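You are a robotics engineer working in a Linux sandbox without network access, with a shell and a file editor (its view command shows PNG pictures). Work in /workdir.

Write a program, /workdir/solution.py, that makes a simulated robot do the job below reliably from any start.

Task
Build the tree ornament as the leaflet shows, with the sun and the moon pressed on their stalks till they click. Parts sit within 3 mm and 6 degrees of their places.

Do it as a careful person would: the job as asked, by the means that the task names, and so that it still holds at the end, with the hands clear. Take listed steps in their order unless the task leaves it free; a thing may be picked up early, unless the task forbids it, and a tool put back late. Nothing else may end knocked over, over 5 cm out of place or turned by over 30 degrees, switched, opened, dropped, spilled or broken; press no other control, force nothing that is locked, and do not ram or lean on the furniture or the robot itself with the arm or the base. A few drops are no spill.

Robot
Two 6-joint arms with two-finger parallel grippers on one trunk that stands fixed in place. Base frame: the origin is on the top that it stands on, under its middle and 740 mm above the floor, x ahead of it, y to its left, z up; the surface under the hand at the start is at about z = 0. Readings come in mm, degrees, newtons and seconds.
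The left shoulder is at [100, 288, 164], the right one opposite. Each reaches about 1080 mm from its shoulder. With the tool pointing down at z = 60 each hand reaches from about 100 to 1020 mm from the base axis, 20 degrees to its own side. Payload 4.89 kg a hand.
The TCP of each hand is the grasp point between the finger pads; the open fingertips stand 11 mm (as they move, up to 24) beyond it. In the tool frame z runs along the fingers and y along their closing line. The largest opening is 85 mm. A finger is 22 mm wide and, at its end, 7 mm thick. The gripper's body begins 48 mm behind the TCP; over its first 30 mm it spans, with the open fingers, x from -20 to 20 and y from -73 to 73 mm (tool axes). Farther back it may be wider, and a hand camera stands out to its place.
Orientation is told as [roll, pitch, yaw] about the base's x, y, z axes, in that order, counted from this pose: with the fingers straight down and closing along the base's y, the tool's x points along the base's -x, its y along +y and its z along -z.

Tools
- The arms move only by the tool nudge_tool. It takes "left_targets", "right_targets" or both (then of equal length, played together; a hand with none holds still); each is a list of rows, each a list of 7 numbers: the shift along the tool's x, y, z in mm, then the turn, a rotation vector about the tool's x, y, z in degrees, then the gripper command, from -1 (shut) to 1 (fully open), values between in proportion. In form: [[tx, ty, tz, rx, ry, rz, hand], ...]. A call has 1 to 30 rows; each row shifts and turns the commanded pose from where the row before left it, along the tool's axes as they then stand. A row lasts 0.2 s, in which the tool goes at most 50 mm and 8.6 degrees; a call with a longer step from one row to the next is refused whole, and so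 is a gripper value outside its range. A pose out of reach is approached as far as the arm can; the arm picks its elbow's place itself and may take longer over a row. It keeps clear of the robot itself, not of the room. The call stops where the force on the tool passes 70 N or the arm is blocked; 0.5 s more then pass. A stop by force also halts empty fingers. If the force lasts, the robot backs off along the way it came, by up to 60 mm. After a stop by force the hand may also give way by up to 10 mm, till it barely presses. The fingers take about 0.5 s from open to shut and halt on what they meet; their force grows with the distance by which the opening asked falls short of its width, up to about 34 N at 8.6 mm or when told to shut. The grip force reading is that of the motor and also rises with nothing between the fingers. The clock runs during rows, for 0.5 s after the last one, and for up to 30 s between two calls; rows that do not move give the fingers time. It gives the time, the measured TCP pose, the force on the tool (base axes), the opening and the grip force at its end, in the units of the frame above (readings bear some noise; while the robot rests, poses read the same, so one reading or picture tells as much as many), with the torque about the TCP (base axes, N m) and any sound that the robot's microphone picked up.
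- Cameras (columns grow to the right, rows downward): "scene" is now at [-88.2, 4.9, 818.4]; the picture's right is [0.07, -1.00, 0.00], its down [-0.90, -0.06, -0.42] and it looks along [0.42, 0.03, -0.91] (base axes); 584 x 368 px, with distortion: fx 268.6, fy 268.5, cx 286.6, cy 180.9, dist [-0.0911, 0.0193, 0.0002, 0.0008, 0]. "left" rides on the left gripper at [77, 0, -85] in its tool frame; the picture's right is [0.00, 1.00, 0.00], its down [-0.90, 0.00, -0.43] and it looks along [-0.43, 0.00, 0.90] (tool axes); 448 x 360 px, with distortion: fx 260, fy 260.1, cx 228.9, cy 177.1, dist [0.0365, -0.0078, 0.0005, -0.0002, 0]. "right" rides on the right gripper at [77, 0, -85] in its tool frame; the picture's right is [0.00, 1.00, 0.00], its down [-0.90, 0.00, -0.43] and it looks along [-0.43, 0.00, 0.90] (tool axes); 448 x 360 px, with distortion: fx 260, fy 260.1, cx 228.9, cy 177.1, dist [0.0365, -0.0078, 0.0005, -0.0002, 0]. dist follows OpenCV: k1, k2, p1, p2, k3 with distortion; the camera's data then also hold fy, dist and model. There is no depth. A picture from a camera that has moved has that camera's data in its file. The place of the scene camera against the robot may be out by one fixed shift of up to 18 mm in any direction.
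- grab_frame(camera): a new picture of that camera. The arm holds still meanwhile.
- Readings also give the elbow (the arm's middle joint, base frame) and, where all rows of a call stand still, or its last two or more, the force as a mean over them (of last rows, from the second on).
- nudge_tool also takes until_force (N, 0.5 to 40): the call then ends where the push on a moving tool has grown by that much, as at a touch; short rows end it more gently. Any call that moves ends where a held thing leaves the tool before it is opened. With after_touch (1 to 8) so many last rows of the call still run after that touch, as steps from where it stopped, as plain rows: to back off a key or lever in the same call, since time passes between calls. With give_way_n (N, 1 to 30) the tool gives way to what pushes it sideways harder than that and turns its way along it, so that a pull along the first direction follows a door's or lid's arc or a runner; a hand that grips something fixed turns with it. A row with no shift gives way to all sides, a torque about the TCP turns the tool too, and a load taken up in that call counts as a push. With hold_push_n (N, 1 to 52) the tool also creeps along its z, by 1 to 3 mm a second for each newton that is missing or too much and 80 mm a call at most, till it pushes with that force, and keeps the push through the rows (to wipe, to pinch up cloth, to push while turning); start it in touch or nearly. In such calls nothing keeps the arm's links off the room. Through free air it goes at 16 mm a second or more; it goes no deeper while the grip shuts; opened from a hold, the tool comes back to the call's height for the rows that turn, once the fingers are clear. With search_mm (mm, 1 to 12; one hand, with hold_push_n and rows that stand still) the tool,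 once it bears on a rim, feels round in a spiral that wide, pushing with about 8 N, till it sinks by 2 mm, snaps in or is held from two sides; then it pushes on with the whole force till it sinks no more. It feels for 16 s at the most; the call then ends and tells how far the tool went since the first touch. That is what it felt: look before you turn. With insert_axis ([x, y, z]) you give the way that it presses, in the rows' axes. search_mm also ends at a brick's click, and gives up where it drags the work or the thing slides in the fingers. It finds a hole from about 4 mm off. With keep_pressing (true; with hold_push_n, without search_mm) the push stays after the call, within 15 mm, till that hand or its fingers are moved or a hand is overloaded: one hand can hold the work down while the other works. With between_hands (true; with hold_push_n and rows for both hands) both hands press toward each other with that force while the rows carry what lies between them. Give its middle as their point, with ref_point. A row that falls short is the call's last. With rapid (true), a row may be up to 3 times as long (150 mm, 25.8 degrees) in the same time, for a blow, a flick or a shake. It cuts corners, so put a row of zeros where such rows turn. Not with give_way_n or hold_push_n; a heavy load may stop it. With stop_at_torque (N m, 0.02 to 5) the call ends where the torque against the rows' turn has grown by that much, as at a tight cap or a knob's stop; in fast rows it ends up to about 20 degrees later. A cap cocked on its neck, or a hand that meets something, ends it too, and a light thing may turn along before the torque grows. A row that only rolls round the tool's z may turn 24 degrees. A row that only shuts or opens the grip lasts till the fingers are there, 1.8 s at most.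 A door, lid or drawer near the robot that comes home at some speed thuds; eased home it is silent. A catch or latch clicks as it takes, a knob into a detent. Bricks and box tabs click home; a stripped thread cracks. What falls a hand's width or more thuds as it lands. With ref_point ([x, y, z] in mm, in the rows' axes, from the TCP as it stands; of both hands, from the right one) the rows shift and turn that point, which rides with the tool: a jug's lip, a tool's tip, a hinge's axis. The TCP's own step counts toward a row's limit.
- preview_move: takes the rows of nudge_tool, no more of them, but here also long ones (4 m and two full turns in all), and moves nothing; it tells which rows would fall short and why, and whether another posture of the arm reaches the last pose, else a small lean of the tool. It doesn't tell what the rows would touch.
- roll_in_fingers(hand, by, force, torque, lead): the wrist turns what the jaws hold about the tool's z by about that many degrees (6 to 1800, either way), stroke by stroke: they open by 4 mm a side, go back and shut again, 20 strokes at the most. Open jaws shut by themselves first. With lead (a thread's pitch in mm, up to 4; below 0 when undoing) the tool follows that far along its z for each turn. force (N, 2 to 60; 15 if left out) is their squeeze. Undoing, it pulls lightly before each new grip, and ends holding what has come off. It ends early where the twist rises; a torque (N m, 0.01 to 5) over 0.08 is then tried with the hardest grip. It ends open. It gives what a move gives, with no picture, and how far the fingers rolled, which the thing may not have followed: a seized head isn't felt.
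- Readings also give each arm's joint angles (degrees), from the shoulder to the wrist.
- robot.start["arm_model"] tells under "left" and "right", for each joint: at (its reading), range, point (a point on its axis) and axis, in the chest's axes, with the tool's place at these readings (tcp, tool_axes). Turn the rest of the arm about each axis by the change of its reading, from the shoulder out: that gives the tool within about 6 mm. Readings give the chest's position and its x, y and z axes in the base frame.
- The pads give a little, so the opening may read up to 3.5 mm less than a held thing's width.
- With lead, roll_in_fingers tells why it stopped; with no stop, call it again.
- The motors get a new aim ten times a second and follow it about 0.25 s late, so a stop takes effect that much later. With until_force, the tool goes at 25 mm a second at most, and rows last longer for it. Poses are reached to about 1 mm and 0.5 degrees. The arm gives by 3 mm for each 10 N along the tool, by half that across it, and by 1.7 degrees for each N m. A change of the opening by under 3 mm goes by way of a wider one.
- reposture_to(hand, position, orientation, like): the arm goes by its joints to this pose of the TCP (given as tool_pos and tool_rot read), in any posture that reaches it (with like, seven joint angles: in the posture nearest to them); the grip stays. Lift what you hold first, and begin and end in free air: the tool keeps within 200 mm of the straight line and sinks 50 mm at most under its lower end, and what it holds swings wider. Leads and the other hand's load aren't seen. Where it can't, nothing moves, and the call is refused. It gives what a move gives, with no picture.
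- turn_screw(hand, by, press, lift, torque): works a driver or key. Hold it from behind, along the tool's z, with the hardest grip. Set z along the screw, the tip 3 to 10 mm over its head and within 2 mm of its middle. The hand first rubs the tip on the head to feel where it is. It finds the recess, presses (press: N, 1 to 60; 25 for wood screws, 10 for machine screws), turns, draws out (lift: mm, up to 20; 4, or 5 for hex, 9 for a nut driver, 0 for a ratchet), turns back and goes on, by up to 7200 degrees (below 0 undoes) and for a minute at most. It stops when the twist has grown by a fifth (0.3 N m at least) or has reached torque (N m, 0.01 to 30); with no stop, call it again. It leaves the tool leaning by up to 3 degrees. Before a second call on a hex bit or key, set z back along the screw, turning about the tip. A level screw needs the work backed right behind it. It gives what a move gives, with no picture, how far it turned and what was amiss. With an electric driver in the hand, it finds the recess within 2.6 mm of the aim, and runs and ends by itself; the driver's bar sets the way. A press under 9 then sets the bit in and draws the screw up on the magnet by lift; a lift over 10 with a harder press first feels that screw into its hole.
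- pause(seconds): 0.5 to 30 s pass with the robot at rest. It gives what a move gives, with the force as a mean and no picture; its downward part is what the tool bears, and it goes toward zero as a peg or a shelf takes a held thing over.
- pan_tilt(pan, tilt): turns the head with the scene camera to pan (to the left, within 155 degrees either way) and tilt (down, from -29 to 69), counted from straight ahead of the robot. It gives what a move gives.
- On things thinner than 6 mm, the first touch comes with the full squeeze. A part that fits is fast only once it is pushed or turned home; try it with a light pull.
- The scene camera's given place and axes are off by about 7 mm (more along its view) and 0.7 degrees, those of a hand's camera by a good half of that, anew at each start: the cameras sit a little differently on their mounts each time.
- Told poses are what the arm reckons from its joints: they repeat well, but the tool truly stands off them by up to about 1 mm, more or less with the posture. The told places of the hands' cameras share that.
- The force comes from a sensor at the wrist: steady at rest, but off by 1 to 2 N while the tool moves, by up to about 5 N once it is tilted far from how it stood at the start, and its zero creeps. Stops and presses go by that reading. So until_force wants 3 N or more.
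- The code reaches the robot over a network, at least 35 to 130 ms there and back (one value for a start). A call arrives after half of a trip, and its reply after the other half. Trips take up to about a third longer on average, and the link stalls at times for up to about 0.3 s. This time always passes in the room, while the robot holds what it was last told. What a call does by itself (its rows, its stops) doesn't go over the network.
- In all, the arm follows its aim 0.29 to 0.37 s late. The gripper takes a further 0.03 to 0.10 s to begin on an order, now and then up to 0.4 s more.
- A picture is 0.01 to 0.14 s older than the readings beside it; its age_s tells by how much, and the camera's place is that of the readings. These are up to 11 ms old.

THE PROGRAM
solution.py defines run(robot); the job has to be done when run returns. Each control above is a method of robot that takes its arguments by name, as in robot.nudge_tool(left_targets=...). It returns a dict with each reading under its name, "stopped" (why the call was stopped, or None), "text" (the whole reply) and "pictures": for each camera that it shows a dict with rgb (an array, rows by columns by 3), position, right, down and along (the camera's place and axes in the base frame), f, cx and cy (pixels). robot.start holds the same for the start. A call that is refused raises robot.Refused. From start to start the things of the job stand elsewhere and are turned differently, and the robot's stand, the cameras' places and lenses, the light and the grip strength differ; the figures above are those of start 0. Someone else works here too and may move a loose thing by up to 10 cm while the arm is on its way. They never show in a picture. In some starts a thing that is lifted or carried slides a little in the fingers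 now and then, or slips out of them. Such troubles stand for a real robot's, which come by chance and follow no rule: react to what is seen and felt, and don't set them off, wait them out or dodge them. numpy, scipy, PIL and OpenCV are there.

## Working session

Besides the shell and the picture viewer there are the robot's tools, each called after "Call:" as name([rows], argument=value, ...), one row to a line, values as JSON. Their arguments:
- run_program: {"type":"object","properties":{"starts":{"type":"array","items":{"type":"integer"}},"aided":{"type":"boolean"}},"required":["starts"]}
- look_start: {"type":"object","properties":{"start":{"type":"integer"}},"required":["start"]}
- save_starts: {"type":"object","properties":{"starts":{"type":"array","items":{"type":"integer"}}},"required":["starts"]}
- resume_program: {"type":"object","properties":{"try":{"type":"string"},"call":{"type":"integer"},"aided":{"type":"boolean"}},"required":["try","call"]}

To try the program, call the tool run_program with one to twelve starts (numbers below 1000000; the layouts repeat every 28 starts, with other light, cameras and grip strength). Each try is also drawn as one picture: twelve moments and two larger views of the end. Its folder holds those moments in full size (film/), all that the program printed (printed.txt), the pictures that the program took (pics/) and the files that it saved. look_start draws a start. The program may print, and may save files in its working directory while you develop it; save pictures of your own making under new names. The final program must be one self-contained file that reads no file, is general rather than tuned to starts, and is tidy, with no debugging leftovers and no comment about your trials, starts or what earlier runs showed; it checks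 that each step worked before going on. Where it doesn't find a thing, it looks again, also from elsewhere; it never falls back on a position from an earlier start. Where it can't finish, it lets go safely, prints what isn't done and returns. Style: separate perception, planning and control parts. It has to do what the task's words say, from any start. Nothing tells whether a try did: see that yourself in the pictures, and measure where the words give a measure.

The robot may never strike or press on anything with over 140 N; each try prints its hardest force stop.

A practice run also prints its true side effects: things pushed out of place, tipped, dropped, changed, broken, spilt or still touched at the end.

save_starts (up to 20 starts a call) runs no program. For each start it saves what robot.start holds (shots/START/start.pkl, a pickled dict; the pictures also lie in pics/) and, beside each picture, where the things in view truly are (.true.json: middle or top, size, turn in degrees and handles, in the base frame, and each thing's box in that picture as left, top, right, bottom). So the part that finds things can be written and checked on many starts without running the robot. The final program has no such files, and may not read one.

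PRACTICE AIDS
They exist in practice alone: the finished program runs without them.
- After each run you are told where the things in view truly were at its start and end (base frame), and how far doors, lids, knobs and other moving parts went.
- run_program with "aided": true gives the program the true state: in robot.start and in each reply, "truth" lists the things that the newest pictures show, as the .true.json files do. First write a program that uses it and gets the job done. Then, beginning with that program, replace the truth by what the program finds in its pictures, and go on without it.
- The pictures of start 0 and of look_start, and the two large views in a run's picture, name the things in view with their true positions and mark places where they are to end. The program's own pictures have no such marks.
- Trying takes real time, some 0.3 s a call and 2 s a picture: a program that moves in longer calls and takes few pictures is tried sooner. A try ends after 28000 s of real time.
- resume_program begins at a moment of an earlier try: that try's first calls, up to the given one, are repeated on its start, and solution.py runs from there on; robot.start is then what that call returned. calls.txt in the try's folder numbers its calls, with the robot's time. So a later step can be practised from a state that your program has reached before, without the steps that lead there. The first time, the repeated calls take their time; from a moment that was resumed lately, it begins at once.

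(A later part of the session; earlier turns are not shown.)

```bash
cd /workdir && cat src/e_planning.py src/f_control.py
```

```text
# ======================================================================================
# Planning
# ======================================================================================

REST = np.array([-8.0, -15, 95, 80, 90, 0])     # joint angles that keep an arm out of the way
ALOFT = np.array([30.0, -25, 75, 50, 90, 0])    # the same with its shoulder drawn back from the table
FREE_GAP, WORK_GAP = 12.0, 1.5                  # the room kept on the way and at a part
HOVER = 28.0                                    # how high over its seat's rim a part waits
FINGER_ROOM = 8.0                               # how much wider than a part the fingers open
MEETING_PLACE = np.array([330.0, 0, 380])       # where one hand shows a part to the other
ATTITUDES = leaning(range(0, 360, 15), range(-96, 97, 12))


def tilt(tools):
    return angle_between(z_axis(tools), -Z)


def raised(pose, height):
    return shift(height * Z) @ pose


def bearing(azimuth, slant):
    """The direction that leans from straight up by a slant, toward an azimuth."""
    return z_axis(turn(Z, azimuth) @ turn(Y, slant))


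def loaded_gripper(shape, grip):
    """Spheres in the tool frame that cover the gripper and a piece held at a pose in that frame."""
    piece = np.c_[apply(grip, shape.spheres[:, :3]), shape.spheres[:, 3]]
    return np.vstack([gripper_spheres(shape.width), piece])


def working_gripper(shape):
    """Spheres that cover the gripper as it shuts on a piece or lets it go."""
    return np.unique(np.vstack([gripper_spheres(shape.width + room) for room in (0, FINGER_ROOM)]), axis=0)


class Planner:
    """Chooses poses and ways for one arm among solids, while the other arm stands still."""
    OWN_BODY_GAP, OTHER_ARM_GAP = 32.0, 30.0
    TRAVEL_COSTS = np.array([0.12, 0.03, 0.03, 0.05, 0.05, 0.04])       # for each degree of each joint

    def __init__(self, kinematics, joints, solids, other_arm):
        self.kinematics, self.joints, self.solids, self.other_arm = kinematics, joints, solids + MAST, other_arm

    def room(self, joints, carried):
        """The least gap that the arm and what it carries leave, in each posture."""
        spheres = self.kinematics.spheres(joints, carried)[:, sum(Kinematics.SPHERES[:2]):]
        centres, radii = spheres[..., :3], spheres[..., 3]
        hand = slice(-len(carried) - sum(Kinematics.SPHERES[6:]), None)
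        own = [(segment_distance(centres[:, hand], a[:, None], b[:, None]) - radii[:, hand]).min(axis=1) - radius
               for a, b, radius in self.kinematics.forward(joints)[1][:4]]
        distances, nearest = KDTree(self.other_arm[:, :3]).query(centres, k=3)
        other = (distances - self.other_arm[nearest, 3] - radii[..., None]).min(axis=(1, 2))
        return np.min([gap_to(self.solids, centres, radii), np.min(own, axis=0) - self.OWN_BODY_GAP,
                       other - self.OTHER_ARM_GAP], axis=0)

    def price(self, tools, costs, carried, gap, rise=0.0):
        """Costs of tool poses with travel and tightness added. A cost is infinite where the tool
        lacks the gap on its way straight up by the rise, or where cheaper poses will do."""
        joints, allowed = self.kinematics.inverse(tools)
        costs = np.where(allowed, costs + np.abs(joints - self.joints) @ self.TRAVEL_COSTS, np.inf)
        order = np.argsort(costs)[:np.isfinite(costs).sum()]
        prices = np.full(len(tools), np.inf)
        for live in np.array_split(order, 1 + len(order) // 200):
            least = np.full(len(live), np.inf)
            for height in np.linspace(0, rise, 1 + int(np.ceil(rise / 14))):
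                joints, allowed = self.kinematics.inverse(raised(tools[live], height))
                least = np.minimum(least, self.room(joints, carried) * allowed)
                live, least = live[least >= gap], least[least >= gap]
            prices[live] = costs[live] + 30 * gap / least
            if np.isfinite(prices).sum() >= 10:
                break
        return prices

    def cheapest(self, tools, costs, carried, gap, rise=0.0):
        costs = self.price(tools, costs, carried, gap, rise)
        if np.isinf(costs.min()):
            raise Setback("there is no room for the hand")
        return tools[costs.argmin()]

    @staticmethod
    def _facing(points, axis, targets, directions):
        """Tool poses that bring points of the tool frame to targets, and by how many degrees an
        axis of that frame then misses the nearest of the directions."""
        tools = np.reshape(shift(targets)[..., None, :, :] @ ATTITUDES @ shift(-points)[..., None, :, :], (-1, 4, 4))
        return tools, angle_between(tools[:, None, :3, :3] @ axis, directions).min(axis=1)

    def viewpoint(self, points, directions, distance, carried):
        """A tool pose whose camera sees the points from about that far off, in one of the directions."""
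        distances = distance + np.array([0, 50, 110])
        tools, misses = self._facing(CAMERA_PLACE + np.outer(distances, CLEAR_SIGHT), -CLEAR_SIGHT,
                                     points.mean(axis=0), directions)
        unseen = hidden(self.solids, apply(tools, [CAMERA_PLACE]), points).mean(axis=1)
        costs = misses + 0.1 * tilt(tools) + 0.2 * np.repeat(distances, len(ATTITUDES)) + 80 * unseen
        lowest = np.min(apply(tools, carried[:, :3])[..., 2] - carried[:, 3], axis=1)
        return self.cheapest(tools, np.where((misses < 75) & (lowest > 65), costs, np.inf), carried, FREE_GAP)

    def display(self, shape, grip, where, direction):
        """A tool pose that holds a piece at a place, with its telling side toward a direction."""
        if isinstance(shape, Ball):
            tools, misses = self._facing(place(grip), -z_axis(grip), where, direction)
        else:
            tools, misses = self._facing(apply(grip, [shape.middle]), Y, where, np.array([direction, -direction]))
        return self.cheapest(tools, misses + 0.3 * tilt(tools), loaded_gripper(shape, grip), FREE_GAP)

    def placement(self, shape, grip, seat):
        """The best tool pose that holds a piece in its seat, and its cost."""
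        tools = seat @ turn(Z, shape.turns) @ inv(grip)
        costs = np.where(tilt(tools) < 45, tilt(tools), np.inf)
        if np.isfinite(costs).any():
            costs = self.price(tools, costs, working_gripper(shape), WORK_GAP, shape.depth + HOVER)
        return tools[costs.argmin()], costs.min()

    def grasp(self, shape, pose, seat, rise):
        """The best tool pose for taking a piece, and its cost. One that can also seat it comes first."""
        tools = shape.grasps(pose) @ shift(-fingertip(shape.width) * Z)
        shallowness = np.sum((apply(pose, [shape.middle]) - place(tools)) * z_axis(tools), axis=1)
        costs = angle_between(z_axis(tools), -z_axis(pose)) + 0.3 * tilt(tools) + 2 * shallowness
        costs = self.price(tools, costs, working_gripper(shape), WORK_GAP, rise)
        for best in np.argsort(costs)[:min(20, np.isfinite(costs).sum())]:
            if np.isfinite(self.placement(shape, inv(tools[best]) @ pose, seat)[1]):
                return tools[best], costs[best]
        return tools[costs.argmin()], costs.min() + 100

    def set_down(self, ball, grip, spots):
        """A tool pose that sets a ball on one of the spots with its flat as far down as may be."""
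        tools, leans = self._facing(place(grip), z_axis(grip), spots, Z)
        heights = ball.radius * np.cos(np.maximum(np.arccos(ball.flat / ball.radius) - np.radians(leans), 0))
        crowding = 1500 / np.maximum(gap_to(self.solids, spots[:, None] + 70 * Z, 0), 1)
        costs = leans + np.repeat(crowding, len(ATTITUDES))
        costs[(tilt(tools) > 65) | (leans > angle_between(z_axis(grip), -Z) + 1)] = np.inf
        return self.cheapest(raised(tools, heights[:, None]), costs, working_gripper(ball), WORK_GAP, HOVER)

    def route(self, tool, carried):
        """Tool poses, one for each row, that lead round all obstacles to a pose."""
        ends = np.vstack([self.joints, self.kinematics.inverse(tool)[0]])
        stops = self._stops(ends)
        nodes = np.vstack([ends, stops[self.room(stops, carried) > FREE_GAP / 3]])
        for gap in (FREE_GAP, FREE_GAP / 3):
            legs = self._shortest_way(nodes, carried, gap)
            if legs:
                return self._paced(*map(np.concatenate, zip(*legs)))
        raise Setback("there is no clear way for the arm")

    def _stops(self, ends):
        """Postures that a way may pass: above and round both ends, and high over the table."""
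        offsets = np.vstack([np.outer((30, 70, 130, 200, 300), Z), 120 * bearing(np.arange(0, 360, 72), 50)])
        beside, allowed = self.kinematics.inverse(shift(offsets)[:, None] @ self.kinematics.forward(ends)[0])
        high = np.array([[pan, *REST[1:5], spin] for pan in (*ends[:, 0], 15) for spin in ends[:, 5]])
        return np.vstack([beside[allowed], high, (ends + high[[0, 3]]) / 2])

    def _shortest_way(self, nodes, carried, gap):
        """Postures and gaps along each leg from the first node to the second, or None. A leg is
        checked only when the shortest way wants it; next to a tight end it may be tight too."""
        hands = apply(self.kinematics.forward(nodes)[0], [0 * Z, -Kinematics.HAND * Z])
        lengths = norm(hands[:, None] - hands, axis=-1).max(axis=-1) + norm(nodes[:, None] - nodes, axis=-1) / 2 + 20
        end_gaps, legs = np.minimum(self.room(nodes[:2], carried), WORK_GAP) - 1, {}
        while len(legs) < 250:
            totals, previous = dijkstra(lengths, indices=0, return_predecessors=True)
            if np.isinf(totals[1]):
                break
            way = [(previous[1], 1)]
            while way[0][0] != 0:
                way.insert(0, (previous[way[0][0]], way[0][0]))
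            if all(leg in legs for leg in way):
                return [legs[leg] for leg in way]
            a, b = next(leg for leg in way if leg not in legs)
            joints = np.linspace(nodes[a], nodes[b], 2 + int(lengths[a, b] / 6))
            legs[a, b] = joints, self.room(joints, carried)
            near_ends = np.min(end_gaps + norm(joints[:, None] - nodes[:2], axis=-1) / 2, axis=1)
            if np.any(legs[a, b][1] < np.minimum(gap, near_ends)):
                lengths[a, b] = lengths[b, a] = np.inf
        return None

    def _paced(self, joints, gaps):
        """Rows along a way: short where it is tight and toward the end, since the arm lags."""
        tools = self.kinematics.forward(joints)[0]
        moved = norm(np.diff(apply(tools, [0 * Z, 100 * Z, CAMERA_PLACE]), axis=0), axis=-1).max(axis=1)
        turned = norm(rotation_vector(inv(tools[:-1]) @ tools[1:]), axis=1)
        to_go = np.cumsum(moved[::-1])[::-1]
        strides = np.minimum(np.clip(1.5 * gaps[1:], 10, 46), 6 + 0.7 * to_go)
        clock = np.r_[0, np.cumsum(np.maximum(moved / strides, turned / 8.3))]
        ticks = np.linspace(0, clock[-1], 2 + int(clock[-1]))[1:]
        return self.kinematics.forward(np.transpose([np.interp(ticks, clock, angles) for angles in joints.T]))[0]


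# ======================================================================================
# Control
# ======================================================================================

class Arm:
    """Moves one arm and its gripper, and keeps track of the part that it holds."""
    MOST_ROWS = 30

    def __init__(self, robot, hand):
        self.robot, self.hand = robot, hand
        self.kinematics = Kinematics(hand, robot.start)
        self.load = None            # the part in the fingers
        self.grip = None            # its pose in the tool frame
        self.sure_of_grip = False
        self._read(robot.start)
        self.asked_opening = min(self.opening, WIDE_OPEN)

    def _read(self, reply):
        roll, pitch, yaw = reply[f"{self.hand}_tool_rot"]
        self.pose = shift(reply[f"{self.hand}_tool_pos"]) @ turn(Z, yaw) @ turn(Y, pitch) @ turn(X, roll) @ POINTING_DOWN
        self.joints = self.kinematics.inverse(self.pose)[0][0]
        self.opening = reply[f"{self.hand}_opening"]

    def carried(self):
        """Spheres in the tool frame that cover the gripper and its load."""
        if self.load:
            return loaded_gripper(self.load.shape, self.grip)
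        return gripper_spheres(self.asked_opening)

    def spheres(self):
        return self.kinematics.spheres(self.joints, gripper_spheres(self.opening))[0]

    def follow(self, poses, **options):
        """Goes through tool poses, one in each row. Returns why it stopped early, or None."""
        steps = inv([self.pose, *poses[:-1]]) @ poses
        command = np.full(len(steps), 2 * self.asked_opening / WIDE_OPEN - 1)
        rows = np.c_[place(steps), rotation_vector(steps), command].tolist()
        for first in range(0, len(rows), self.MOST_ROWS):
            reply = self.robot.nudge_tool(**{f"{self.hand}_targets": rows[first:first + self.MOST_ROWS]}, **options)
            self._read(reply)
            if self.load:
                self._watch_load(reply)
            if reply["stopped"]:
                return reply["stopped"]
            if "out of reach" in reply["text"]:
                raise Setback(f"the {self.hand} arm cannot reach")
        return None

    def _watch_load(self, reply):
        part = self.load
        part.pose = self.pose @ self.grip
        part.clicked |= "snap" in reply["text"]
        if self.opening < part.shape.width - 4.5:
            self.load = part.pose = None
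            raise Setback(f"the {part.name} slipped out of the fingers")

    def line(self, goal, stride, **options):
        """Goes straight to a tool pose in rows of about that length."""
        step = inv(self.pose) @ goal
        count = 1 + int(max(norm(place(step)) / stride, norm(rotation_vector(step)) / 4))
        shares = np.arange(1, count + 1) / count
        return self.follow(self.pose @ shift(np.outer(shares, place(step))) @ turn(rotation_vector(step), shares),
                           **options)

    def rise(self, height, stride=8):
        self.line(raised(self.pose, height), stride)

    def feel_for_hole(self, force):
        """Presses straight down and feels round till the held part sinks."""
        self.follow([self.pose] * 2, hold_push_n=force, search_mm=3, insert_axis=(-Z @ self.pose[:3, :3]).tolist())

    def open(self, opening):
        self.load, self.asked_opening = None, opening
        if abs(self.opening - opening) > 3:
            self.follow([self.pose])

    def shut_on(self, part):
        self.asked_opening = 0.0
        self.follow([self.pose] * 2)
        if not -4.0 < self.opening - part.shape.width < 2.0:
            self.open(part.shape.width + FINGER_ROOM)
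            raise Setback(f"the fingers did not shut on the {part.name}")
        self.load, self.grip = part, inv(self.pose) @ part.pose


class Rig:
    """Both arms and the cameras. One arm moves at a time."""

    def __init__(self, robot, world):
        self.robot, self.world = robot, world
        self.arms = [Arm(robot, hand) for hand in HANDS]
        self.mounts = {camera: np.eye(4) for camera in ("scene", *HANDS)}

    def other(self, arm):
        return self.arms[1 - self.arms.index(arm)]

    def nearest_arm(self, point):
        return min(self.arms, key=lambda arm: norm(arm.kinematics.shoulder - point))

    def planner(self, arm, *without, other_at=None):
        other = self.other(arm)
        spheres = other.kinematics.spheres(other.joints if other_at is None else other_at, other.carried())[0]
        return Planner(arm.kinematics, arm.joints, self.world.solids(arm.load, *without), spheres)

    def travel(self, arm, tool):
        if arm.follow(self.planner(arm).route(tool, arm.carried())):
            raise Setback(f"the {arm.hand} arm was stopped on its way")

    def park(self, arm, posture=REST):
        if np.abs(arm.joints - posture)[:5].max() > 3:
            self.travel(arm, arm.kinematics.forward(posture)[0][0])

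    def give_room(self, arm, posture=REST):
        self.park(self.other(arm), posture)

    def view(self, camera):
        picture = self.robot.grab_frame(camera=camera)["pictures"][camera]
        return View(picture, self.mounts[camera], np.vstack([arm.spheres() for arm in self.arms]))

    def look(self, arm, points, directions, distance, subject=None):
        """Takes a hand's camera to see points from about that far off, in one of the directions."""
        carried = arm.carried() if arm.load else np.vstack([arm.carried(), gripper_spheres(WIDE_OPEN)])
        self.travel(arm, self.planner(arm, subject).viewpoint(points, directions, distance, carried))
        if not arm.load:
            arm.asked_opening = WIDE_OPEN
        arm.follow([arm.pose])
        return self.view(arm.hand)
```

```bash
cd /workdir && cat src/g_job.py; cat dev/wrap.py dev/build.sh dev/ed.py
```

```text
# ======================================================================================
# The job
# ======================================================================================

class Surveyor:
    """Takes the cameras where they are needed and keeps the world model true."""
    AGREEMENT = 0.5         # the share of an outline that must lie on edges

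    def __init__(self, rig, world):
        self.rig, self.world = rig, world

    def refine(self, thing, views, *slacks, mount_slack=FIXED):
        """Corrects a thing's pose from views, within the first slack that makes its outline fit."""
        solids = self.world.solids(thing) + MAST
        for slack in slacks:
            pose, agreement = fit_outline(views, thing.shape, thing.pose, slack, solids, mount_slack)
            if agreement > self.AGREEMENT:
                thing.pose = pose
                return
        raise Setback(f"the {thing.name} is not where it was expected")

    def overviews(self):
        """Views of the table: the scene camera's, then the hand cameras' from one place after another."""
        for arm in self.rig.arms:
            self.rig.park(arm)
        yield self.rig.view("scene")
        for arm in self.rig.arms:
            for x, y, azimuth in ((200, 330, 0), (430, 300, 180), (400, 60, 180), (90, 130, 0)):
                point = np.array([x, -arm.kinematics.side * y, BASE_TOP + 5])
                self.rig.give_room(arm)
                with suppress(Setback):
                    yield self.rig.look(arm, point[None], bearing(azimuth, 20), 330)

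    def survey(self):
        """Finds the kit and the leaflet, and calibrates the cameras on the ornament's base."""
        world = self.world
        self.rig.robot.pan_tilt(pan=0, tilt=66)
        scene = next(self.overviews())
        for thing in (world.base, world.leaflet):
            thing.pose = next(iter(spot(scene, thing.shape, MAST, yaws=range(-45, 46, 3))), None)
        if world.base.pose is None:
            raise Setback("the ornament base was not found")
        world.board.pose = world.base.pose
        world.stand_parts_in_holders()
        for arm in self.rig.arms:
            views = self.calibrate(arm)
        self.refine(world.board, views, MEASURED, 5 * SPOTTED)
        world.stand_parts_in_holders()
        self.refine(world.board, [scene], FIXED, mount_slack=SCENE_MOUNT)
        self.rig.mounts["scene"] = scene.mount
        for part in world.parts:
            if part.pose is None:
                part.pose = next(iter(spot(scene, part.shape, world.solids() + MAST, world.ground)), None)

    def calibrate(self, arm):
        """Fits a hand camera's mount and the base's pose to views from several sides."""
        base = self.world.base
        self.rig.give_room(arm)
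        side = arm.kinematics.side
        views = [self.rig.look(arm, apply(base.pose, [45 * Z]), bearing(180, 20), 290)]
        base.pose = next(iter(spot(views[0], base.shape, MAST, yaws=range(-45, 46, 3))), base.pose)
        views += [self.rig.look(arm, apply(base.pose, [45 * Z]), bearing(side * azimuth, slant), 230)
                  for azimuth, slant in ((-100, 50), (170, 40), (70, 25))]
        self.refine(base, views, SPOTTED, mount_slack=HAND_MOUNT)
        self.rig.mounts[arm.hand] = views[0].mount
        return views

    def look_round(self, arm, part, directions, count=1, spacing=0):
        """Views of a part from up to so many of the directions, that many degrees apart."""
        points = apply(part.pose, part.shape.spheres[:, :3])
        views = []
        while len(views) < count and len(directions):
            views.append(self.rig.look(arm, points, directions, 160 + norm(np.ptp(points, axis=0)) / 3, part))
            angles = angle_between(directions, views[-1].eye - points.mean(axis=0))
            directions = directions[angles > max(spacing, angles.min())]
        return views

    def measure(self, arm, part, *slacks):
        """Looks closely at a part from several sides and corrects its pose."""
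        directions = bearing(np.arange(0, 360, 15), 45)
        if isinstance(part.shape, Half):
            directions = directions[np.abs(directions @ part.pose[:3, 0]) > 0.45]
        if isinstance(part.shape, Ball) and not part.clicked:
            views = self.look_round(arm, part, bearing(np.arange(0, 360, 15), 52), 3, 70)
        else:
            views = self.look_round(arm, part, directions, 2, 50)
        self.fit_part(part, views, *slacks)

    def fit_part(self, part, views, *slacks):
        """Corrects a part's pose from views. Returns whether they show which way round it is."""
        if not isinstance(part.shape, Ball):
            self.refine(part, views, *slacks)
            return True
        self.refine(part, views, *(slack * (1, 1, 1, 0, 0, 0) for slack in slacks))
        socket = find_socket(views, part.shape, place(part.pose), self.world.solids(part))
        part.pose = shift(place(part.pose)) @ (attitude(part.pose) if socket is None else turn_onto(-Z, socket))
        return socket is not None

    def visit(self, part, *slacks):
        arm = self.rig.nearest_arm(place(part.pose))
        self.rig.give_room(arm)
        self.measure(arm, part, *slacks)

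    def find(self, part):
        """Measures a part where it was last seen, or else searches the table for it."""
        if part.pose is not None:
            with suppress(Setback):
                slacks = (FALLEN,) if isinstance(part.shape, Ball) else (STANDING, DISTURBED)
                return self.visit(part, *slacks)
        part.pose = None
        yaws = (0,) if isinstance(part.shape, Ball) else range(0, 360, 5)
        for view in self.overviews():
            for part.pose in spot(view, part.shape, self.world.solids() + MAST, self.world.ground, yaws):
                with suppress(Setback):
                    return self.visit(part, FALLEN)
            part.pose = None
        raise Setback(f"the {part.name} was not found")

    def inspect_grip(self, arm):
        """Shows a held part to the other hand's camera to learn how it sits in the fingers."""
        part, other = arm.load, self.rig.other(arm)
        across = arm.kinematics.side * Y
        self.rig.travel(arm, self.rig.planner(arm).display(part.shape, arm.grip, MEETING_PLACE - 40 * across, across))
        views = self.look_round(other, part, np.array([across + 0.2 * Z]))
        arm.sure_of_grip = self.fit_part(part, views, DISPLAYED, 3 * DISPLAYED)
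        arm.grip = inv(arm.pose) @ part.pose
        self.rig.park(other)


class Builder:
    """Takes each part to its seat and sees that it sits there."""
    ATTEMPTS = 8

    def __init__(self, robot):
        self.world = World()
        self.rig = Rig(robot, self.world)
        self.surveyor = Surveyor(self.rig, self.world)

    def seat(self, part):
        """Where a part belongs, as the thing that it rests on now stands."""
        if isinstance(part.shape, Ball):
            return part.rests_on.pose @ inv(part.rests_on.seat) @ part.seat
        return self.world.base.pose @ part.seat

    def sits(self, part):
        seat = self.world.base.pose @ part.seat
        offset = norm(apply(part.pose, [part.shape.middle]) - apply(self.seat(part), [part.shape.middle]))
        if isinstance(part.shape, Ball):
            return part.clicked and offset < 4
        return offset < 3 and angle_between(z_axis(part.pose), z_axis(seat)) < 6

    def choose_grasp(self, part, rise):
        """The arm and tool pose for taking a part: the nearer arm if it can, else the farther one."""
        near = self.rig.nearest_arm(place(part.pose))
        for arm, posture in ((near, REST), (self.rig.other(near), REST), (self.rig.other(near), ALOFT)):
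            tool, cost = self.rig.planner(arm, part, other_at=posture).grasp(part.shape, part.pose, self.seat(part), rise)
            if np.isfinite(cost):
                self.rig.give_room(arm, posture)
                planned_for = place(part.pose)
                if arm is not near:
                    self.surveyor.measure(arm, part, MEASURED)
                return arm, shift(place(part.pose) - planned_for) @ tool
        raise Setback(f"no hand can get at the {part.name}")

    def pick(self, part):
        shape = part.shape
        rise = HOLE_DEPTH + HOVER
        arm, tool = self.choose_grasp(part, rise)
        arm.asked_opening = shape.width + FINGER_ROOM
        self.rig.travel(arm, raised(tool, rise + 15))
        try:
            if arm.line(raised(tool, 12), 8, until_force=8) or arm.line(tool, 4, until_force=8):
                raise Setback(f"the fingers met something on their way to the {part.name}")
            arm.shut_on(part)
            arm.grip = inv(tool) @ part.pose
            arm.sure_of_grip = z_axis(part.pose) @ Z > 0.98
        finally:
            arm.rise(rise)
        return arm

    def insert(self, arm, part, tool):
        """Lowers a held part into its seat by touch, and lets it go there."""
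        shape, base = part.shape, self.world.base
        in_seat = inv(self.seat(part)) @ tool
        self.rig.travel(arm, raised(tool, shape.depth + HOVER))
        arm.line(raised(tool, shape.depth + HOVER), 4)
        view = self.rig.view(arm.hand)
        self.surveyor.refine(base, [view], MEASURED)
        tool = self.seat(part) @ in_seat
        arm.sure_of_grip = False
        try:
            arm.line(raised(tool, shape.depth + 12), 4, until_force=6)
            touched = arm.line(raised(tool, -6), 3 if shape.depth < 20 else 4, until_force=6)
            if place(arm.pose - tool)[2] > min(0.55 * shape.depth, 8) and not part.clicked:
                arm.feel_for_hole(8)
            if not touched or place(arm.pose - tool)[2] > min(0.55 * shape.depth, 8) and not part.clicked:
                raise Setback(f"the {part.name} did not go into its seat")
            if isinstance(shape, Ball) and not part.clicked:
                arm.line(raised(arm.pose, -8), 2, until_force=22)
                if not part.clicked:
                    raise Setback(f"the {part.name} did not click")
            arm.open(shape.width + FINGER_ROOM)
            part.pose = self.seat(part)
        finally:
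            arm.line(raised(tool, shape.depth + HOVER) if arm.load else raised(arm.pose, 60), 10)

    def set_down(self, arm, part):
        """Sets a ball down with its flat nearer the table, to be taken again."""
        spots = apply(self.world.board.pose, [(x, y, 0) for x, y in ((-25, 48), (-25, -48), (-115, 0), (120, 100), (120, -100))])
        spots[:, 2] = self.world.ground(spots)
        tool = self.rig.planner(arm).set_down(part.shape, arm.grip, spots)
        self.rig.travel(arm, raised(tool, HOVER))
        arm.line(raised(tool, -2), 2, until_force=3)
        arm.open(part.shape.width + FINGER_ROOM)
        arm.rise(45)

    def deliver(self, arm, part):
        if not arm.sure_of_grip:
            self.surveyor.inspect_grip(arm)
        tool, cost = self.rig.planner(arm).placement(part.shape, arm.grip, self.seat(part))
        if np.isfinite(cost) and arm.sure_of_grip:
            self.insert(arm, part, tool)
            self.surveyor.measure(arm, part, INSERTED)
        else:
            self.set_down(arm, part)

    def mount(self, part):
        for _ in range(self.ATTEMPTS):
            try:
                arm = next((arm for arm in self.rig.arms if arm.load is part), None)
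                if arm is None:
                    self.surveyor.find(part)
                if arm or not self.sits(part):
                    self.deliver(arm or self.pick(part), part)
                if self.sits(part):
                    part.done = True
                    return
            except Setback as setback:
                print(f"Trying again: {setback}.")
        raise Setback(f"the {part.name} could not be seated")

    def build(self):
        self.surveyor.survey()
        for part in self.world.parts:
            self.mount(part)
        for arm in self.rig.arms:
            self.rig.park(arm)


def run(robot):
    builder = Builder(robot)
    try:
        builder.build()
    except (Setback, robot.Refused) as trouble:
        print(f"Giving up: {trouble}.")
    missing = [part.name for part in builder.world.parts if not part.done]
    print(f"Not done: {', '.join(missing)}." if missing else "The ornament is built.")


# ---- development logging (not part of the final program) ----
import sys as _s, pickle as _p, time as _t, traceback as _tb, re as _re
np.set_printoptions(precision=1, suppress=True, linewidth=200)
_LOG = open('log.txt', 'w'); _S = dict(t=0, truth=[], n=0, k=0, rig=None, pic=0); _REC = []
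def _log(*a): _LOG.write(' '.join(map(str, (_S['k'], f"{_S['t']:.0f}s", *a))) + '\n'); _LOG.flush()
_print = print
def print(*a): _log('PRINT', *a); _print(*a)
_NAMES = {'short stalk': 'short walnut', 'long stalk': 'long walnut', 'moon': 'white moon', 'sun': 'orange sun', 'short wooden half': 'short wooden', 'right wooden half': 'tall', 'left wooden half': 'tall', 'teal resin half': 'teal', 'left resin half': 'green', 'right resin half': 'green', 'ornament base': 'blue orn', 'parts board': 'ornament parts'}
def _vs(thing):
    if thing.pose is None or thing.name not in _NAMES: return ''
    sh = thing.shape; m = (sh.radius - sh.flat) / 2 * Z if isinstance(sh, Ball) else sh.middle if isinstance(sh, Piece) else (2, 0, 28) if isinstance(sh, Base) else (0, 0, 15)
    c = apply(thing.pose, [m])[0]; T = [t for t in _S['truth'] if t['name'].startswith(_NAMES[thing.name])]
    s = f'{thing.name} {c} tilt {angle_between(z_axis(thing.pose), Z):.1f}'
    if T: t = min(T, key=lambda t: norm(t['centre'] - c)); s += f" ERR {c - t['centre']} ttilt {t['tilt']}"
    return s
class _Robot:
    def __init__(s, r): s.r = r; s.start = r.start; s.Refused = r.Refused
    def __getattr__(s, name):
        def call(**k):
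            o = getattr(s.r, name)(**k); _S['k'] += 1; _S['t'] = o.get('time', _S['t']); _S['truth'] = o.get('truth', _S['truth']); _S['o'] = o
            if name == 'grab_frame': _S['pic'] += 1
            return o
        return call
_read = Arm._read
def _r(self, o):
    _read(self, o)
    if o is not _S.get('o'): return
    h = self.hand; st = [f.name for f in _tb.extract_stack()[-6:-2] if not f.name.startswith('_')]
    ex = ' '.join(l for l in o['text'].split('\n') if not l.startswith(('time', 'left_', 'right_', 'chest', 'head', 'left joints', 'right joints')))
    ex = _re.sub(r'\((left|right) hand\): |; the commanded pose.*', '', ex).replace('the force on the tool changed by as much as was asked', 'TOUCH')
    if self.load: self.load.pose = self.pose @ self.grip
    _log(h[0], '.'.join(st[-3:]), place(self.pose), 'F', np.array(o[h + '_ft_force']), 'op', o[h + '_opening'], o[h + '_grip_force'], _vs(self.load) if self.load else '', ex)
Arm._read = _r
_vi = View.__init__
def _v(self, picture, mount, spheres): _vi(self, picture, mount, spheres); self.n = _S['pic']; _REC.append(('view', self.n, mount, spheres.astype(np.float32)))
View.__init__ = _v
def _sol(solids): return np.array([np.r_[s.pose.ravel(), s.half, s.radius] for s in solids], np.float32)
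def _nm(shape): return next((k for k, v in globals().items() if v is shape), type(shape).__name__)
_fit = fit_outline
def fit_outline(views, shape, pose, slack, solids, mount_slack=FIXED):
    _REC.append(('fit', _S['k'], [v.n for v in views], _nm(shape), pose, slack, _sol(solids), mount_slack, _S['truth']))
    p, a = _fit(views, shape, pose, slack, solids, mount_slack)
    _log('FIT', _nm(shape), [v.n for v in views], f'agree {a:.2f} moved', place(p - pose), rotation_vector(p @ inv(pose)), *(['mount', place(views[0].mount), rotation_vector(views[0].mount)] if np.any(mount_slack) else []))
    return p, a
_ref = Surveyor.refine
def _rf(self, thing, *a, **k): r = _ref(self, thing, *a, **k); _log('SEEN', _vs(thing)); return r
Surveyor.refine = _rf
_spot = spot
def spot(view, shape, solids, *a, **k):
    r = _spot(view, shape, solids, *a, **k); _REC.append(('spot', _S['k'], view.n, _nm(shape), view.mount, _sol(solids))); _log('SPOT', _nm(shape), view.n, *[place(p).round() for p in r]); return r
_sock = find_socket
def find_socket(*a):
    r = _sock(*a); _log('SOCKET', None if r is None else f'{angle_between(r, -Z):.0f}'); return r
_run = run
def run(robot):
    try: _run(_Robot(robot))
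    except Exception: _log(_tb.format_exc()); raise
    finally: _log('CPU', round(_t.process_time())); _p.dump(_REC, open('rec.dat', 'wb'))
#!/bin/bash
cd /workdir; python - "$@" <<'P'
import glob,sys
s='\n\n\n'.join(open(f).read().strip('\n') for f in sorted(glob.glob('src/*.py')))+'\n'
if sys.argv[1:]!=['final']: s+=open('dev/wrap.py').read()+''.join(open(f).read() for f in sys.argv[1:])
compile(s,'x','exec'); open('solution.py','w').write(s); print(s.count('\n'),'lines')
P
def sub(f,a,b,n=1):
    p='/workdir/src/'+f; s=open(p).read()
    assert s.count(a)>=1,('missing',f,a[:60]); assert n==0 or s.count(a)==n,('count',s.count(a),a[:60])
    open(p,'w').write(s.replace(a,b))
def between(f,a,b,new):
    p='/workdir/src/'+f; s=open(p).read(); i=s.index(a); j=s.index(b,i+1) if b else len(s)
    open(p,'w').write(s[:i]+new+s[j:])
```

```bash
cd /workdir && ls runs/010_start20 && cut -c1-220 runs/010_start20/log.txt | head -70
```

```text
calls.txt
film
film.png
log.txt
pics
printed.txt
rec.dat
solution.py
2 4s r overviews.park.travel [ 450.1 -339.3  401.2] F [-0.1  0.5 -0.7] op 85.3 0.1  
3 6s l overviews.park.travel [450.9 340.  400.6] F [-0.3  0.4 -0.2] op 85.3 0.0  
4 6s SPOT Base 1 [245.  15.   0.]
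4 6s SPOT Leaflet 1 [433.   5.   0.]
5 11s r calibrate.look.travel [234.3  14.6 236.7] F [ 0.3 -0.2 -0.3] op 85.3 0.0  
6 12s r survey.calibrate.look [234.5  14.5 236.8] F [ 0.   0.  -0.5] op 85.3 0.1  
7 12s SPOT Base 2 [240.  20.   0.]
8 15s r calibrate.look.travel [227.6 -26.  170.5] F [ 1.2 -0.4 -1. ] op 85.3 0.0  
9 16s r survey.calibrate.look [227.6 -25.9 170.5] F [ 1.2 -0.3 -1. ] op 85.3 0.2  
11 19s r calibrate.look.travel [194.4  31.9 171.1] F [-1.2 -1.6 -2.2] op 85.3 0.1  
12 20s r survey.calibrate.look [194.3  31.8 171.1] F [-1.1 -1.1 -2.1] op 85.3 0.0  
14 23s r calibrate.look.travel [244.7  40.3 177.8] F [-1.1 -0.2 -0.9] op 85.3 0.0  
15 24s r survey.calibrate.look [245.1  39.9 177.8] F [-1.5 -0.1 -0.9] op 85.3 0.1  
16 24s FIT Base [2, 3, 4, 5] agree 0.98 moved [-4.7  0.1  0.1] [ 0.  -0.1  0.1] mount [-0.8 -1.9 -4.6] [-0.   0.1 -0.1]
16 24s SEEN ornament base [237.3  20.1  28.1] tilt 0.1 ERR [0.3 0.1 0.1] ttilt 0
17 28s r give_room.park.travel [ 449.7 -339.7  402.1] F [ 0.3  0.4 -0.7] op 85.3 0.1  
18 31s l calibrate.look.travel [224.5  20.1 237.8] F [0.7 0.1 0.1] op 85.3 0.1  
19 32s l survey.calibrate.look [224.6  20.2 238. ] F [0.  0.  0.2] op 85.3 0.0  
20 32s SPOT Base 6 [235.  20.   0.]
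21 35s l calibrate.look.travel [222.7  65.2 170.9] F [-0.5 -1.   0.1] op 85.3 0.1  
22 36s l survey.calibrate.look [222.8  65.2 171. ] F [-0.4 -1.   0.3] op 85.3 0.1  
24 40s l calibrate.look.travel [188.3   8.4 171. ] F [-0.4  0.6 -1.1] op 85.3 0.0  
25 41s l survey.calibrate.look [188.2   8.4 170.9] F [-0.2  0.4 -0.7] op 85.3 0.0  
27 44s l calibrate.look.travel [241.4   0.1 178. ] F [ 0.   1.  -0.3] op 85.3 0.0  
28 45s l survey.calibrate.look [241.3   0.1 177.9] F [ 0.2  0.6 -0.1] op 85.3 0.1  
29 45s FIT Base [6, 7, 8, 9] agree 0.97 moved [ 1.1 -0.2  1. ] [-0.  -0.1 -2.8] mount [ 0.6 -0.2 -4.2] [-0.4  0.1 -0. ]
29 45s SEEN ornament base [238.   19.8  29. ] tilt 0.1 ERR [ 1.  -0.2  1. ] ttilt 0
29 45s FIT Board [6, 7, 8, 9] agree 0.99 moved [-9.1  4.4  0.4] [ 0.  -0.1 -2.8]
29 45s SEEN parts board [235.9  19.4  15.4] tilt 0.1 ERR [ 0.9 -0.6  0.4] ttilt 0
29 45s FIT Board [1] agree 1.00 moved [0. 0. 0.] [-0.  0.  0.] mount [-3.3 14.4  3.4] [ 0.3 -0.2 -0.2]
29 45s SEEN parts board [235.9  19.4  15.4] tilt 0.1 ERR [ 0.9 -0.6  0.4] ttilt 0
29 45s SPOT MOON 1 [198. 276.  27.] [ 436. -523.   13.]
29 45s SPOT SUN 1 [ 72. 174.  18.]
30 48s l look_round.look.travel [209.8 298.8 161.7] F [1.3 1.1 0.4] op 85.3 0.2  
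31 49s l measure.look_round.look [209.8 298.6 161.7] F [0.7 1.1 0. ] op 85.3 0.0  
33 54s l look_round.look.travel [256.6 372.9 101.9] F [-0.1  0.5  1.3] op 85.3 0.0  the left upper arm leant on something, up to 42 N hardest press of base, trunk or arm so far: 33 N stops so far: 1 stopped in row 18 the
34 57s l overviews.park.travel [450.1 338.9 400.1] F [ 0.1  0.6 -0.8] op 85.3 0.1  the left upper arm leant on something, up to 36 N hardest press of base, trunk or arm so far: 33 N stops so far: 1
35 57s SPOT SHORT_STALK 11 [629. 496.   6.] [471. 246.   6.] [195. 316.  15.]
36 62s l look_round.look.travel [580.1 435.2 260.9] F [-9.3 -1.2  6.1] op 84.8 0.1  hardest press of base, trunk or arm so far: 33 N stops so far: 2, the hardest at 70 N stopped in row 9 the force on the tool passed its 
37 67s l look_round.look.travel [525.5 284.1 102.3] F [-0.8 -0.1  0.4] op 85.3 0.0  hardest press of base, trunk or arm so far: 33 N stops so far: 2, the hardest at 70 N
38 68s l measure.look_round.look [525.5 284.6 102.4] F [-0.5 -0.5  0.1] op 85.3 0.1  hardest press of base, trunk or arm so far: 33 N stops so far: 2, the hardest at 70 N
40 70s l look_round.look.travel [472.2 292.5 140.1] F [-0.5 -0.4 -0.8] op 85.3 0.1  hardest press of base, trunk or arm so far: 33 N stops so far: 2, the hardest at 70 N
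41 71s l measure.look_round.look [472.3 292.3 140.1] F [-0.4  0.  -0.7] op 85.3 0.0  hardest press of base, trunk or arm so far: 33 N stops so far: 2, the hardest at 70 N
42 71s FIT SHORT_STALK [12, 13] agree 0.37 moved [-0.4 -6.8  0.6] [ -0.4   2.2 -19. ]
43 76s l look_round.look.travel [245.3 329.9 111.3] F [1. 1. 0.] op 85.3 0.1  hardest press of base, trunk or arm so far: 33 N stops so far: 2, the hardest at 70 N
44 77s l measure.look_round.look [245.5 329.8 110.8] F [0.8 1.  0.1] op 85.3 0.0  hardest press of base, trunk or arm so far: 33 N stops so far: 2, the hardest at 70 N
46 80s l look_round.look.travel [256.7 349.8 111.4] F [0.  0.  0.1] op 85.3 0.0  hardest press of base, trunk or arm so far: 33 N stops so far: 2, the hardest at 70 N
47 81s l measure.look_round.look [256.6 349.8 111.3] F [0.  0.1 0.5] op 85.3 0.3  hardest press of base, trunk or arm so far: 33 N stops so far: 2, the hardest at 70 N
48 81s FIT SHORT_STALK [14, 15] agree 0.15 moved [ -5.8 -15.9   0.6] [ 1.5 -2.  -8. ]
49 86s l give_room.park.travel [450.8 340.6 400.7] F [-0.1 -0.1 -0.8] op 85.3 0.0  hardest press of base, trunk or arm so far: 33 N stops so far: 2, the hardest at 70 N
50 88s r overviews.look.travel [ 316.6 -329.7  243.8] F [-1.   0.2  0.3] op 85.3 0.0  hardest press of base, trunk or arm so far: 33 N stops so far: 2, the hardest at 70 N
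51 89s r find.overviews.look [ 316.9 -329.6  243.8] F [-1.3  0.5  0.3] op 85.3 0.0  hardest press of base, trunk or arm so far: 33 N stops so far: 2, the hardest at 70 N
52 89s SPOT SHORT_STALK 16 [ 438. -475.    6.] [ 329. -223.   20.] [-15. -67.   6.]
53 93s r look_round.look.travel [ 389.  -434.9  102.3] F [-1.4 -1.1 -1.5] op 85.3 0.0  hardest press of base, trunk or arm so far: 33 N stops so far: 2, the hardest at 70 N
54 94s r measure.look_round.look [ 389.1 -434.8  102.5] F [-1.5 -0.9 -1.7] op 85.3 0.1  hardest press of base, trunk or arm so far: 33 N stops so far: 2, the hardest at 70 N
56 97s r look_round.look.travel [ 428.5 -447.    95.1] F [-0.9  0.4  0.6] op 85.3 0.1  hardest press of base, trunk or arm so far: 33 N stops so far: 2, the hardest at 70 N
57 98s r measure.look_round.look [ 428.5 -447.    95.2] F [-0.9  0.2  0.4] op 85.3 0.0  hardest press of base, trunk or arm so far: 33 N stops so far: 2, the hardest at 70 N
58 98s FIT SHORT_STALK [17, 18] agree 0.02 moved [ 3.7 -0.9 -0.4] [-0.9 -2.4 -1. ]
59 105s r look_round.look.travel [ 411.2 -267.1  106.9] F [ 0.6 -0.7 -0.1] op 85.3 0.0  hardest press of base, trunk or arm so far: 33 N stops so far: 2, the hardest at 70 N
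60 108s r look_round.look.travel [ 396.7 -216.4  116.9] F [-0.2 -0.6  0.4] op 85.3 0.1  hardest press of base, trunk or arm so far: 33 N stops so far: 2, the hardest at 70 N
61 108s r measure.look_round.look [ 397.  -216.4  116.7] F [-0.1 -1.2  0.3] op 85.3 0.0  hardest press of base, trunk or arm so far: 33 N stops so far: 2, the hardest at 70 N
63 112s r look_round.look.travel [ 350.7 -253.3  153.9] F [ 0.4 -0.2 -1.6] op 85.3 0.0  hardest press of base, trunk or arm so far: 33 N stops so far: 2, the hardest at 70 N
64 113s r measure.look_round.look [ 350.6 -253.3  153.8] F [ 0.1  0.1 -1.2] op 85.3 0.0  hardest press of base, trunk or arm so far: 33 N stops so far: 2, the hardest at 70 N
65 113s FIT SHORT_STALK [19, 20] agree 0.22 moved [-9.3 11.4  0.6] [ -0.3   0.8 -10.1]
66 116s r look_round.look.travel [ 61.2 -95.4 140.6] F [ 1.3  0.3 -0.3] op 85.3 0.1  hardest press of base, trunk or arm so far: 33 N stops so far: 2, the hardest at 70 N
67 117s r measure.look_round.look [ 61.3 -95.4 140.6] F [0.2 0.2 0.3] op 85.3 0.1  hardest press of base, trunk or arm so far: 33 N stops so far: 2, the hardest at 70 N
69 122s r look_round.look.travel [145.2 -50.2  99.1] F [-0.7  1.1  1. ] op 85.3 0.1  hardest press of base, trunk or arm so far: 33 N stops so far: 2, the hardest at 70 N
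70 122s r measure.look_round.look [145.1 -50.2  99.1] F [-0.8  0.8  0.9] op 85.3 0.1  hardest press of base, trunk or arm so far: 33 N stops so far: 2, the hardest at 70 N
71 122s FIT SHORT_STALK [21, 22] agree 0.32 moved [-2.6 15.3 -0. ] [ 1.2 -3.3 -1. ]
72 126s r overviews.look.travel [ 407.4 -299.2  275.5] F [-1.  -0.1 -0.5] op 85.3 0.0  hardest press of base, trunk or arm so far: 33 N stops so far: 2, the hardest at 70 N
```

```bash
cd /workdir && grep -n "PRINT\|FIT\|SEEN\|SOCKET\|SPOT" runs/010_start23/log.txt | cut -c1-200 | head -40; cat dev/lib.py
```

```text
3:4 6s SPOT Base 1 [305.  30.   0.]
4:4 6s SPOT Leaflet 1 [489.  69.   0.]
7:7 12s SPOT Base 2 [290.  15.   0.]
14:16 24s FIT Base [2, 3, 4, 5] agree 0.99 moved [-4.6  5.1 -0.5] [-0.  -0.1 -0. ] mount [ 1.  -3.2  3.4] [ 0.3  0.5 -0.1]
15:16 24s SEEN ornament base [287.3  20.1  27.5] tilt 0.1 ERR [ 0.3  0.1 -0.5] ttilt 0
19:20 32s SPOT Base 6 [285.  17.   0.]
26:29 44s FIT Base [6, 7, 8, 9] agree 0.98 moved [0.2 2.4 1. ] [-0.  -0.2 -3. ] mount [ 0.3  0.6 -4.9] [-0.3  0.1 -0. ]
27:29 44s SEEN ornament base [287.2  20.   29. ] tilt 0.2 ERR [ 0.2 -0.   1. ] ttilt 0
28:29 44s FIT Board [6, 7, 8, 9] agree 0.19 moved [ 5.  -2.7 -2.9] [-0.  0. -0.]
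29:29 44s FIT Board [6, 7, 8, 9] agree 0.97 moved [-20.  -10.4   0.4] [-0.  -0.2 -3. ]
30:29 44s SEEN parts board [284.9  19.6  15.4] tilt 0.2 ERR [-0.1 -0.4  0.4] ttilt 0
31:29 44s FIT Board [1] agree 1.00 moved [0. 0. 0.] [ 0. -0. -0.] mount [-1.7 11.1  4.7] [-0.4  0.8  0.2]
32:29 44s SEEN parts board [284.9  19.6  15.4] tilt 0.2 ERR [-0.1 -0.4  0.4] ttilt 0
33:29 44s SPOT MOON 1 [-30. -72.  13.]
34:29 44s SPOT SUN 1 [ 54. 229.  18.]
39:35 52s FIT SHORT_STALK [10, 11] agree 0.78 moved [ 0.1  0.4 -0.4] [ 0.1 -0.1 -0. ]
40:35 52s SEEN short stalk [244.8 315.   65.7] tilt 0.3 ERR [-0.2 -0.  -0.3] ttilt 0
48:43 67s FIT Base [12] agree 1.00 moved [-0.5  0.   0.1] [-0.   0.   0.1]
49:43 67s SEEN ornament base [286.6  20.   29. ] tilt 0.2 ERR [-0.4 -0.   1. ] ttilt 0
58:53 82s FIT SHORT_STALK [13, 14] agree 0.78 moved [ 0.2  0.  -1.5] [ 0.1 -0.2  0. ]
59:53 82s SEEN short stalk [326.5 -27.9  76.7] tilt 0.4 ERR [-0.5  0.1 -0.3] ttilt 0
65:60 94s FIT LONG_STALK [15, 16] agree 0.84 moved [ 0.1  0.3 -1.3] [-0.1  0.2 -0. ]
66:60 94s SEEN long stalk [ 245.1 -275.    85.1] tilt 0.1 ERR [ 0.1  0.  -0.9] ttilt 0
74:68 108s FIT Base [17] agree 0.95 moved [ 1.1 -0.5 -1.4] [0. 0. 0.]
75:68 108s SEEN ornament base [287.7  19.5  27.6] tilt 0.2 ERR [ 0.7 -0.5 -0.4] ttilt 0
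84:78 124s FIT LONG_STALK [18, 19] agree 0.84 moved [ 0.1 -0.1 -1.1] [-0.1  0.1 -0. ]
85:78 124s SEEN long stalk [327.6  67.7  95.6] tilt 0.2 ERR [ 0.6 -0.3 -1.4] ttilt 0
92:87 139s FIT MOON [20, 21, 22] agree 0.13 moved [-1.4 14.4 -1. ] [0. 0. 0.]
94:89 143s SPOT MOON 23 [-33.  57.  13.] [-15. -69.  13.] [ 468. -519.   13.]
101:98 157s FIT MOON [24, 25, 26] agree 0.16 moved [-6.4 -2.9  1.9] [0. 0. 0.]
109:108 176s FIT MOON [27, 28, 29] agree 0.20 moved [ 2.7 -0.4 -2.7] [0. 0. 0.]
116:117 193s FIT MOON [30, 31, 32] agree 0.23 moved [ -6.5 -16.2  -6.1] [0. 0. 0.]
119:120 198s SPOT MOON 33 [ 200. -348.   13.] [ 150. -459.   13.]
126:129 214s FIT MOON [34, 35, 36] agree 0.87 moved [ 3.2 -0.2  0.2] [0. 0. 0.]
127:129 214s SEEN moon [ 202.7 -348.2   14.2] tilt 0.0 ERR [ 0.7 -0.2  1.2] ttilt 160
128:129 214s SOCKET 158
137:138 233s FIT MOON [37] agree 0.00 moved [0. 0. 0.] [-0. -0. -0.]
138:138 233s FIT MOON [37] agree 0.00 moved [0. 0. 0.] [-0. -0. -0.]
139:138 233s PRINT Trying again: the moon is not where it was expected.
143:142 236s FIT MOON [38] agree 0.00 moved [0. 0. 0.] [0. 0. 0.]
import glob,pickle,json,time,os,sys
for _f in sorted(glob.glob('/workdir/src/*.py')): exec(compile(open(_f).read(),_f,'exec'))
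np.set_printoptions(precision=2,suppress=True,linewidth=200)
def truth(s):
    T={}
    for c in ('scene','left','right'):
        for t in json.load(open(f'/workdir/shots/{s}/pics/000_{c}.true.json'))['things']: T[t['name']]=t
    for n,o in (('blue ornament base',(2,0)),('teal resin tree half',(-90,-210)),('short wooden tree half',(-90,210))):
        if n in T: T['B']=np.array([T[n]['centre'][0]-o[0],T[n]['centre'][1]-o[1],0.])
    if s==8: T['orange sun ball']=dict(centre=[192,319,17],tilt=0,yaw=0)
    if s==12: T['orange sun ball']=dict(centre=[189,299,31],tilt=0,yaw=0)
    return T
S0=pickle.load(open('/workdir/shots/0/start.pkl','rb'))
KIN={h:Kinematics(h,S0) for h in HANDS}
def rspheres(o): return np.vstack([KIN[h].spheres(np.delete(o[h+'_joint angles'],2),gripper_spheres(o[h+'_opening']))[0] for h in HANDS])
def pview(f,cam=None,mount=np.eye(4)):
    o=pickle.load(open(f,'rb')); p=o['pictures'][cam] if cam else list(o['pictures'].values())[0]
    if 'right_joint angles' in o: sp=rspheres(o)
    else:
        v=View(p,mount,np.zeros((0,4))); C=shift(CAMERA_PLACE); C[:3,:3]=np.c_[[0,1,0],[-.903,0,-.43],[-.43,0,.903]]
        sp=gripper_spheres(85); sp[:,:3]=apply(v.told@inv(C),sp[:,:3])
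    v=View(p,mount,sp); v.o=o; v.rgb=p['rgb']; return v
def yaw(p): return np.degrees(np.arctan2(p[1,0],p[0,0]))
def draw(v,items,sc=2,crop=None):
    im=cv2.resize(np.ascontiguousarray(v.rgb[...,::-1]),None,fx=sc,fy=sc,interpolation=cv2.INTER_CUBIC)
    for P,col in items:
        for u in v.project(P): cv2.circle(im,tuple(np.int32(((u+.5)*sc-.5)*16)),16,col,-1,cv2.LINE_AA,4)
    if crop:
        c=(v.project(items[0][0]).mean(0)+.5)*sc; im=cv2.getRectSubPix(im,(crop,crop),tuple(np.round(c)))
    return im
def sheet(ims,cols,out='/workdir/v/m.png'):
    H=max(i.shape[0] for i in ims);W=max(i.shape[1] for i in ims)
    ims=[np.pad(i,((0,H-i.shape[0]),(0,W-i.shape[1]),(0,0))) for i in ims]
    ims+=[ims[0]*0]*(-len(ims)%cols)
    cv2.imwrite(out,np.vstack([np.hstack(ims[r:r+cols]) for r in range(0,len(ims),cols)]))
```

```bash
cd /workdir && sed -n '36,41p' runs/010_start20/log.txt | cut -c1-700; sed -n '30,37p' runs/010_start20/calls.txt | cut -c1-300; sed -n '128,138p' runs/010_start23/log.txt | cut -c1-250; ls runs/010_start23/pics | sed -n '100,125p' | tr '\n' ' '; ls runs/010_start20/pics | head -50 | tr '\n' ' '
```

```text
33 54s l look_round.look.travel [256.6 372.9 101.9] F [-0.1  0.5  1.3] op 85.3 0.0  the left upper arm leant on something, up to 42 N hardest press of base, trunk or arm so far: 33 N stops so far: 1 stopped in row 18 the arm was blocked (upper arm on something outside)
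34 57s l overviews.park.travel [450.1 338.9 400.1] F [ 0.1  0.6 -0.8] op 85.3 0.1  the left upper arm leant on something, up to 36 N hardest press of base, trunk or arm so far: 33 N stops so far: 1
35 57s SPOT SHORT_STALK 11 [629. 496.   6.] [471. 246.   6.] [195. 316.  15.]
36 62s l look_round.look.travel [580.1 435.2 260.9] F [-9.3 -1.2  6.1] op 84.8 0.1  hardest press of base, trunk or arm so far: 33 N stops so far: 2, the hardest at 70 N stopped in row 9 the force on the tool passed its limit at 70 N (the readings are from after the stop)
37 67s l look_round.look.travel [525.5 284.1 102.3] F [-0.8 -0.1  0.4] op 85.3 0.0  hardest press of base, trunk or arm so far: 33 N stops so far: 2, the hardest at 70 N
38 68s l measure.look_round.look [525.5 284.6 102.4] F [-0.5 -0.5  0.1] op 85.3 0.1  hardest press of base, trunk or arm so far: 33 N stops so far: 2, the hardest at 70 N
30 48.4 s nudge_tool
31 49.3 s nudge_tool
32 49.4 s grab_frame
33 53.9 s nudge_tool
34 57.3 s nudge_tool
35 57.4 s grab_frame
36 61.6 s nudge_tool
37 66.6 s nudge_tool
129 214s SOCKET 158
130 217s r mount.pick.travel [ 215.  -359.1   83.2] F [-0.3  0.5  0.8] op 36.0 0.1  
131 220s r mount.pick.line [ 215.2 -358.2   36.6] F [-0.7  1.   1. ] op 36.0 0.0  
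132 221s r mount.pick.line [ 215.2 -358.3   25.2] F [-0.4  1.2  1.2] op 36.0 0.0  
133 222s r mount.pick.shut_on [ 215.2 -358.3   25.1] F [-0.4  0.8  1.1] op 27.6 31.2  
134 224s r pick.rise.line [ 215.1 -357.9   68.2] F [-0.7  1.1  0.2] op 27.6 31.1 moon [ 202.3 -347.4   55.5] tilt 158.3 ERR [ 0.3 -0.4 -0.5] ttilt 163 
135 229s r deliver.inspect_grip.travel [325.7 -24.2 392.2] F [-1.1 -0.8 -1.4] op 27.6 30.9 moon [329.6 -39.6 378.7] tilt 93.2 ERR [ 0.6 -0.6  0.7] ttilt 91 
136 232s l look_round.look.travel [416.2 109.6 401.9] F [-0.4 -0.1  2.4] op 85.2 0.1  
137 233s l inspect_grip.look_round.look [416.  109.8 401.8] F [-0.6 -0.3  2.2] op 85.2 0.0  
138 233s FIT MOON [37] agree 0.00 moved [0. 0. 0.] [-0. -0. -0.]
138 233s FIT MOON [37] agree 0.00 moved [0. 0. 0.] [-0. -0. -0.]
000_left.json 000_left.png 000_right.json 000_right.png 000_scene.json 000_scene.png 005_scene.json 005_scene.png 009_right.json 009_right.png 012_right.json 012_right.png 016_right.json 016_right.png 020_right.json 020_right.png 025_left.json 025_left.png 028_left.json 028_left.png 032_left.json 032_left.png 036_left.json 036_left.png 040_left.json 040_left.png 044_scene.json 044_scene.png 049_left.json 049_left.png 052_left.json 052_left.png 056_left.json 056_left.png 059_left.json 059_left.png 064_right.json 064_right.png 068_right.json 068_right.png 071_right.json 071_right.png 076_right.json 076_right.png 080_right.json 080_right.png 083_right.json 083_right.png 087_right.json 087_right.png 
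```

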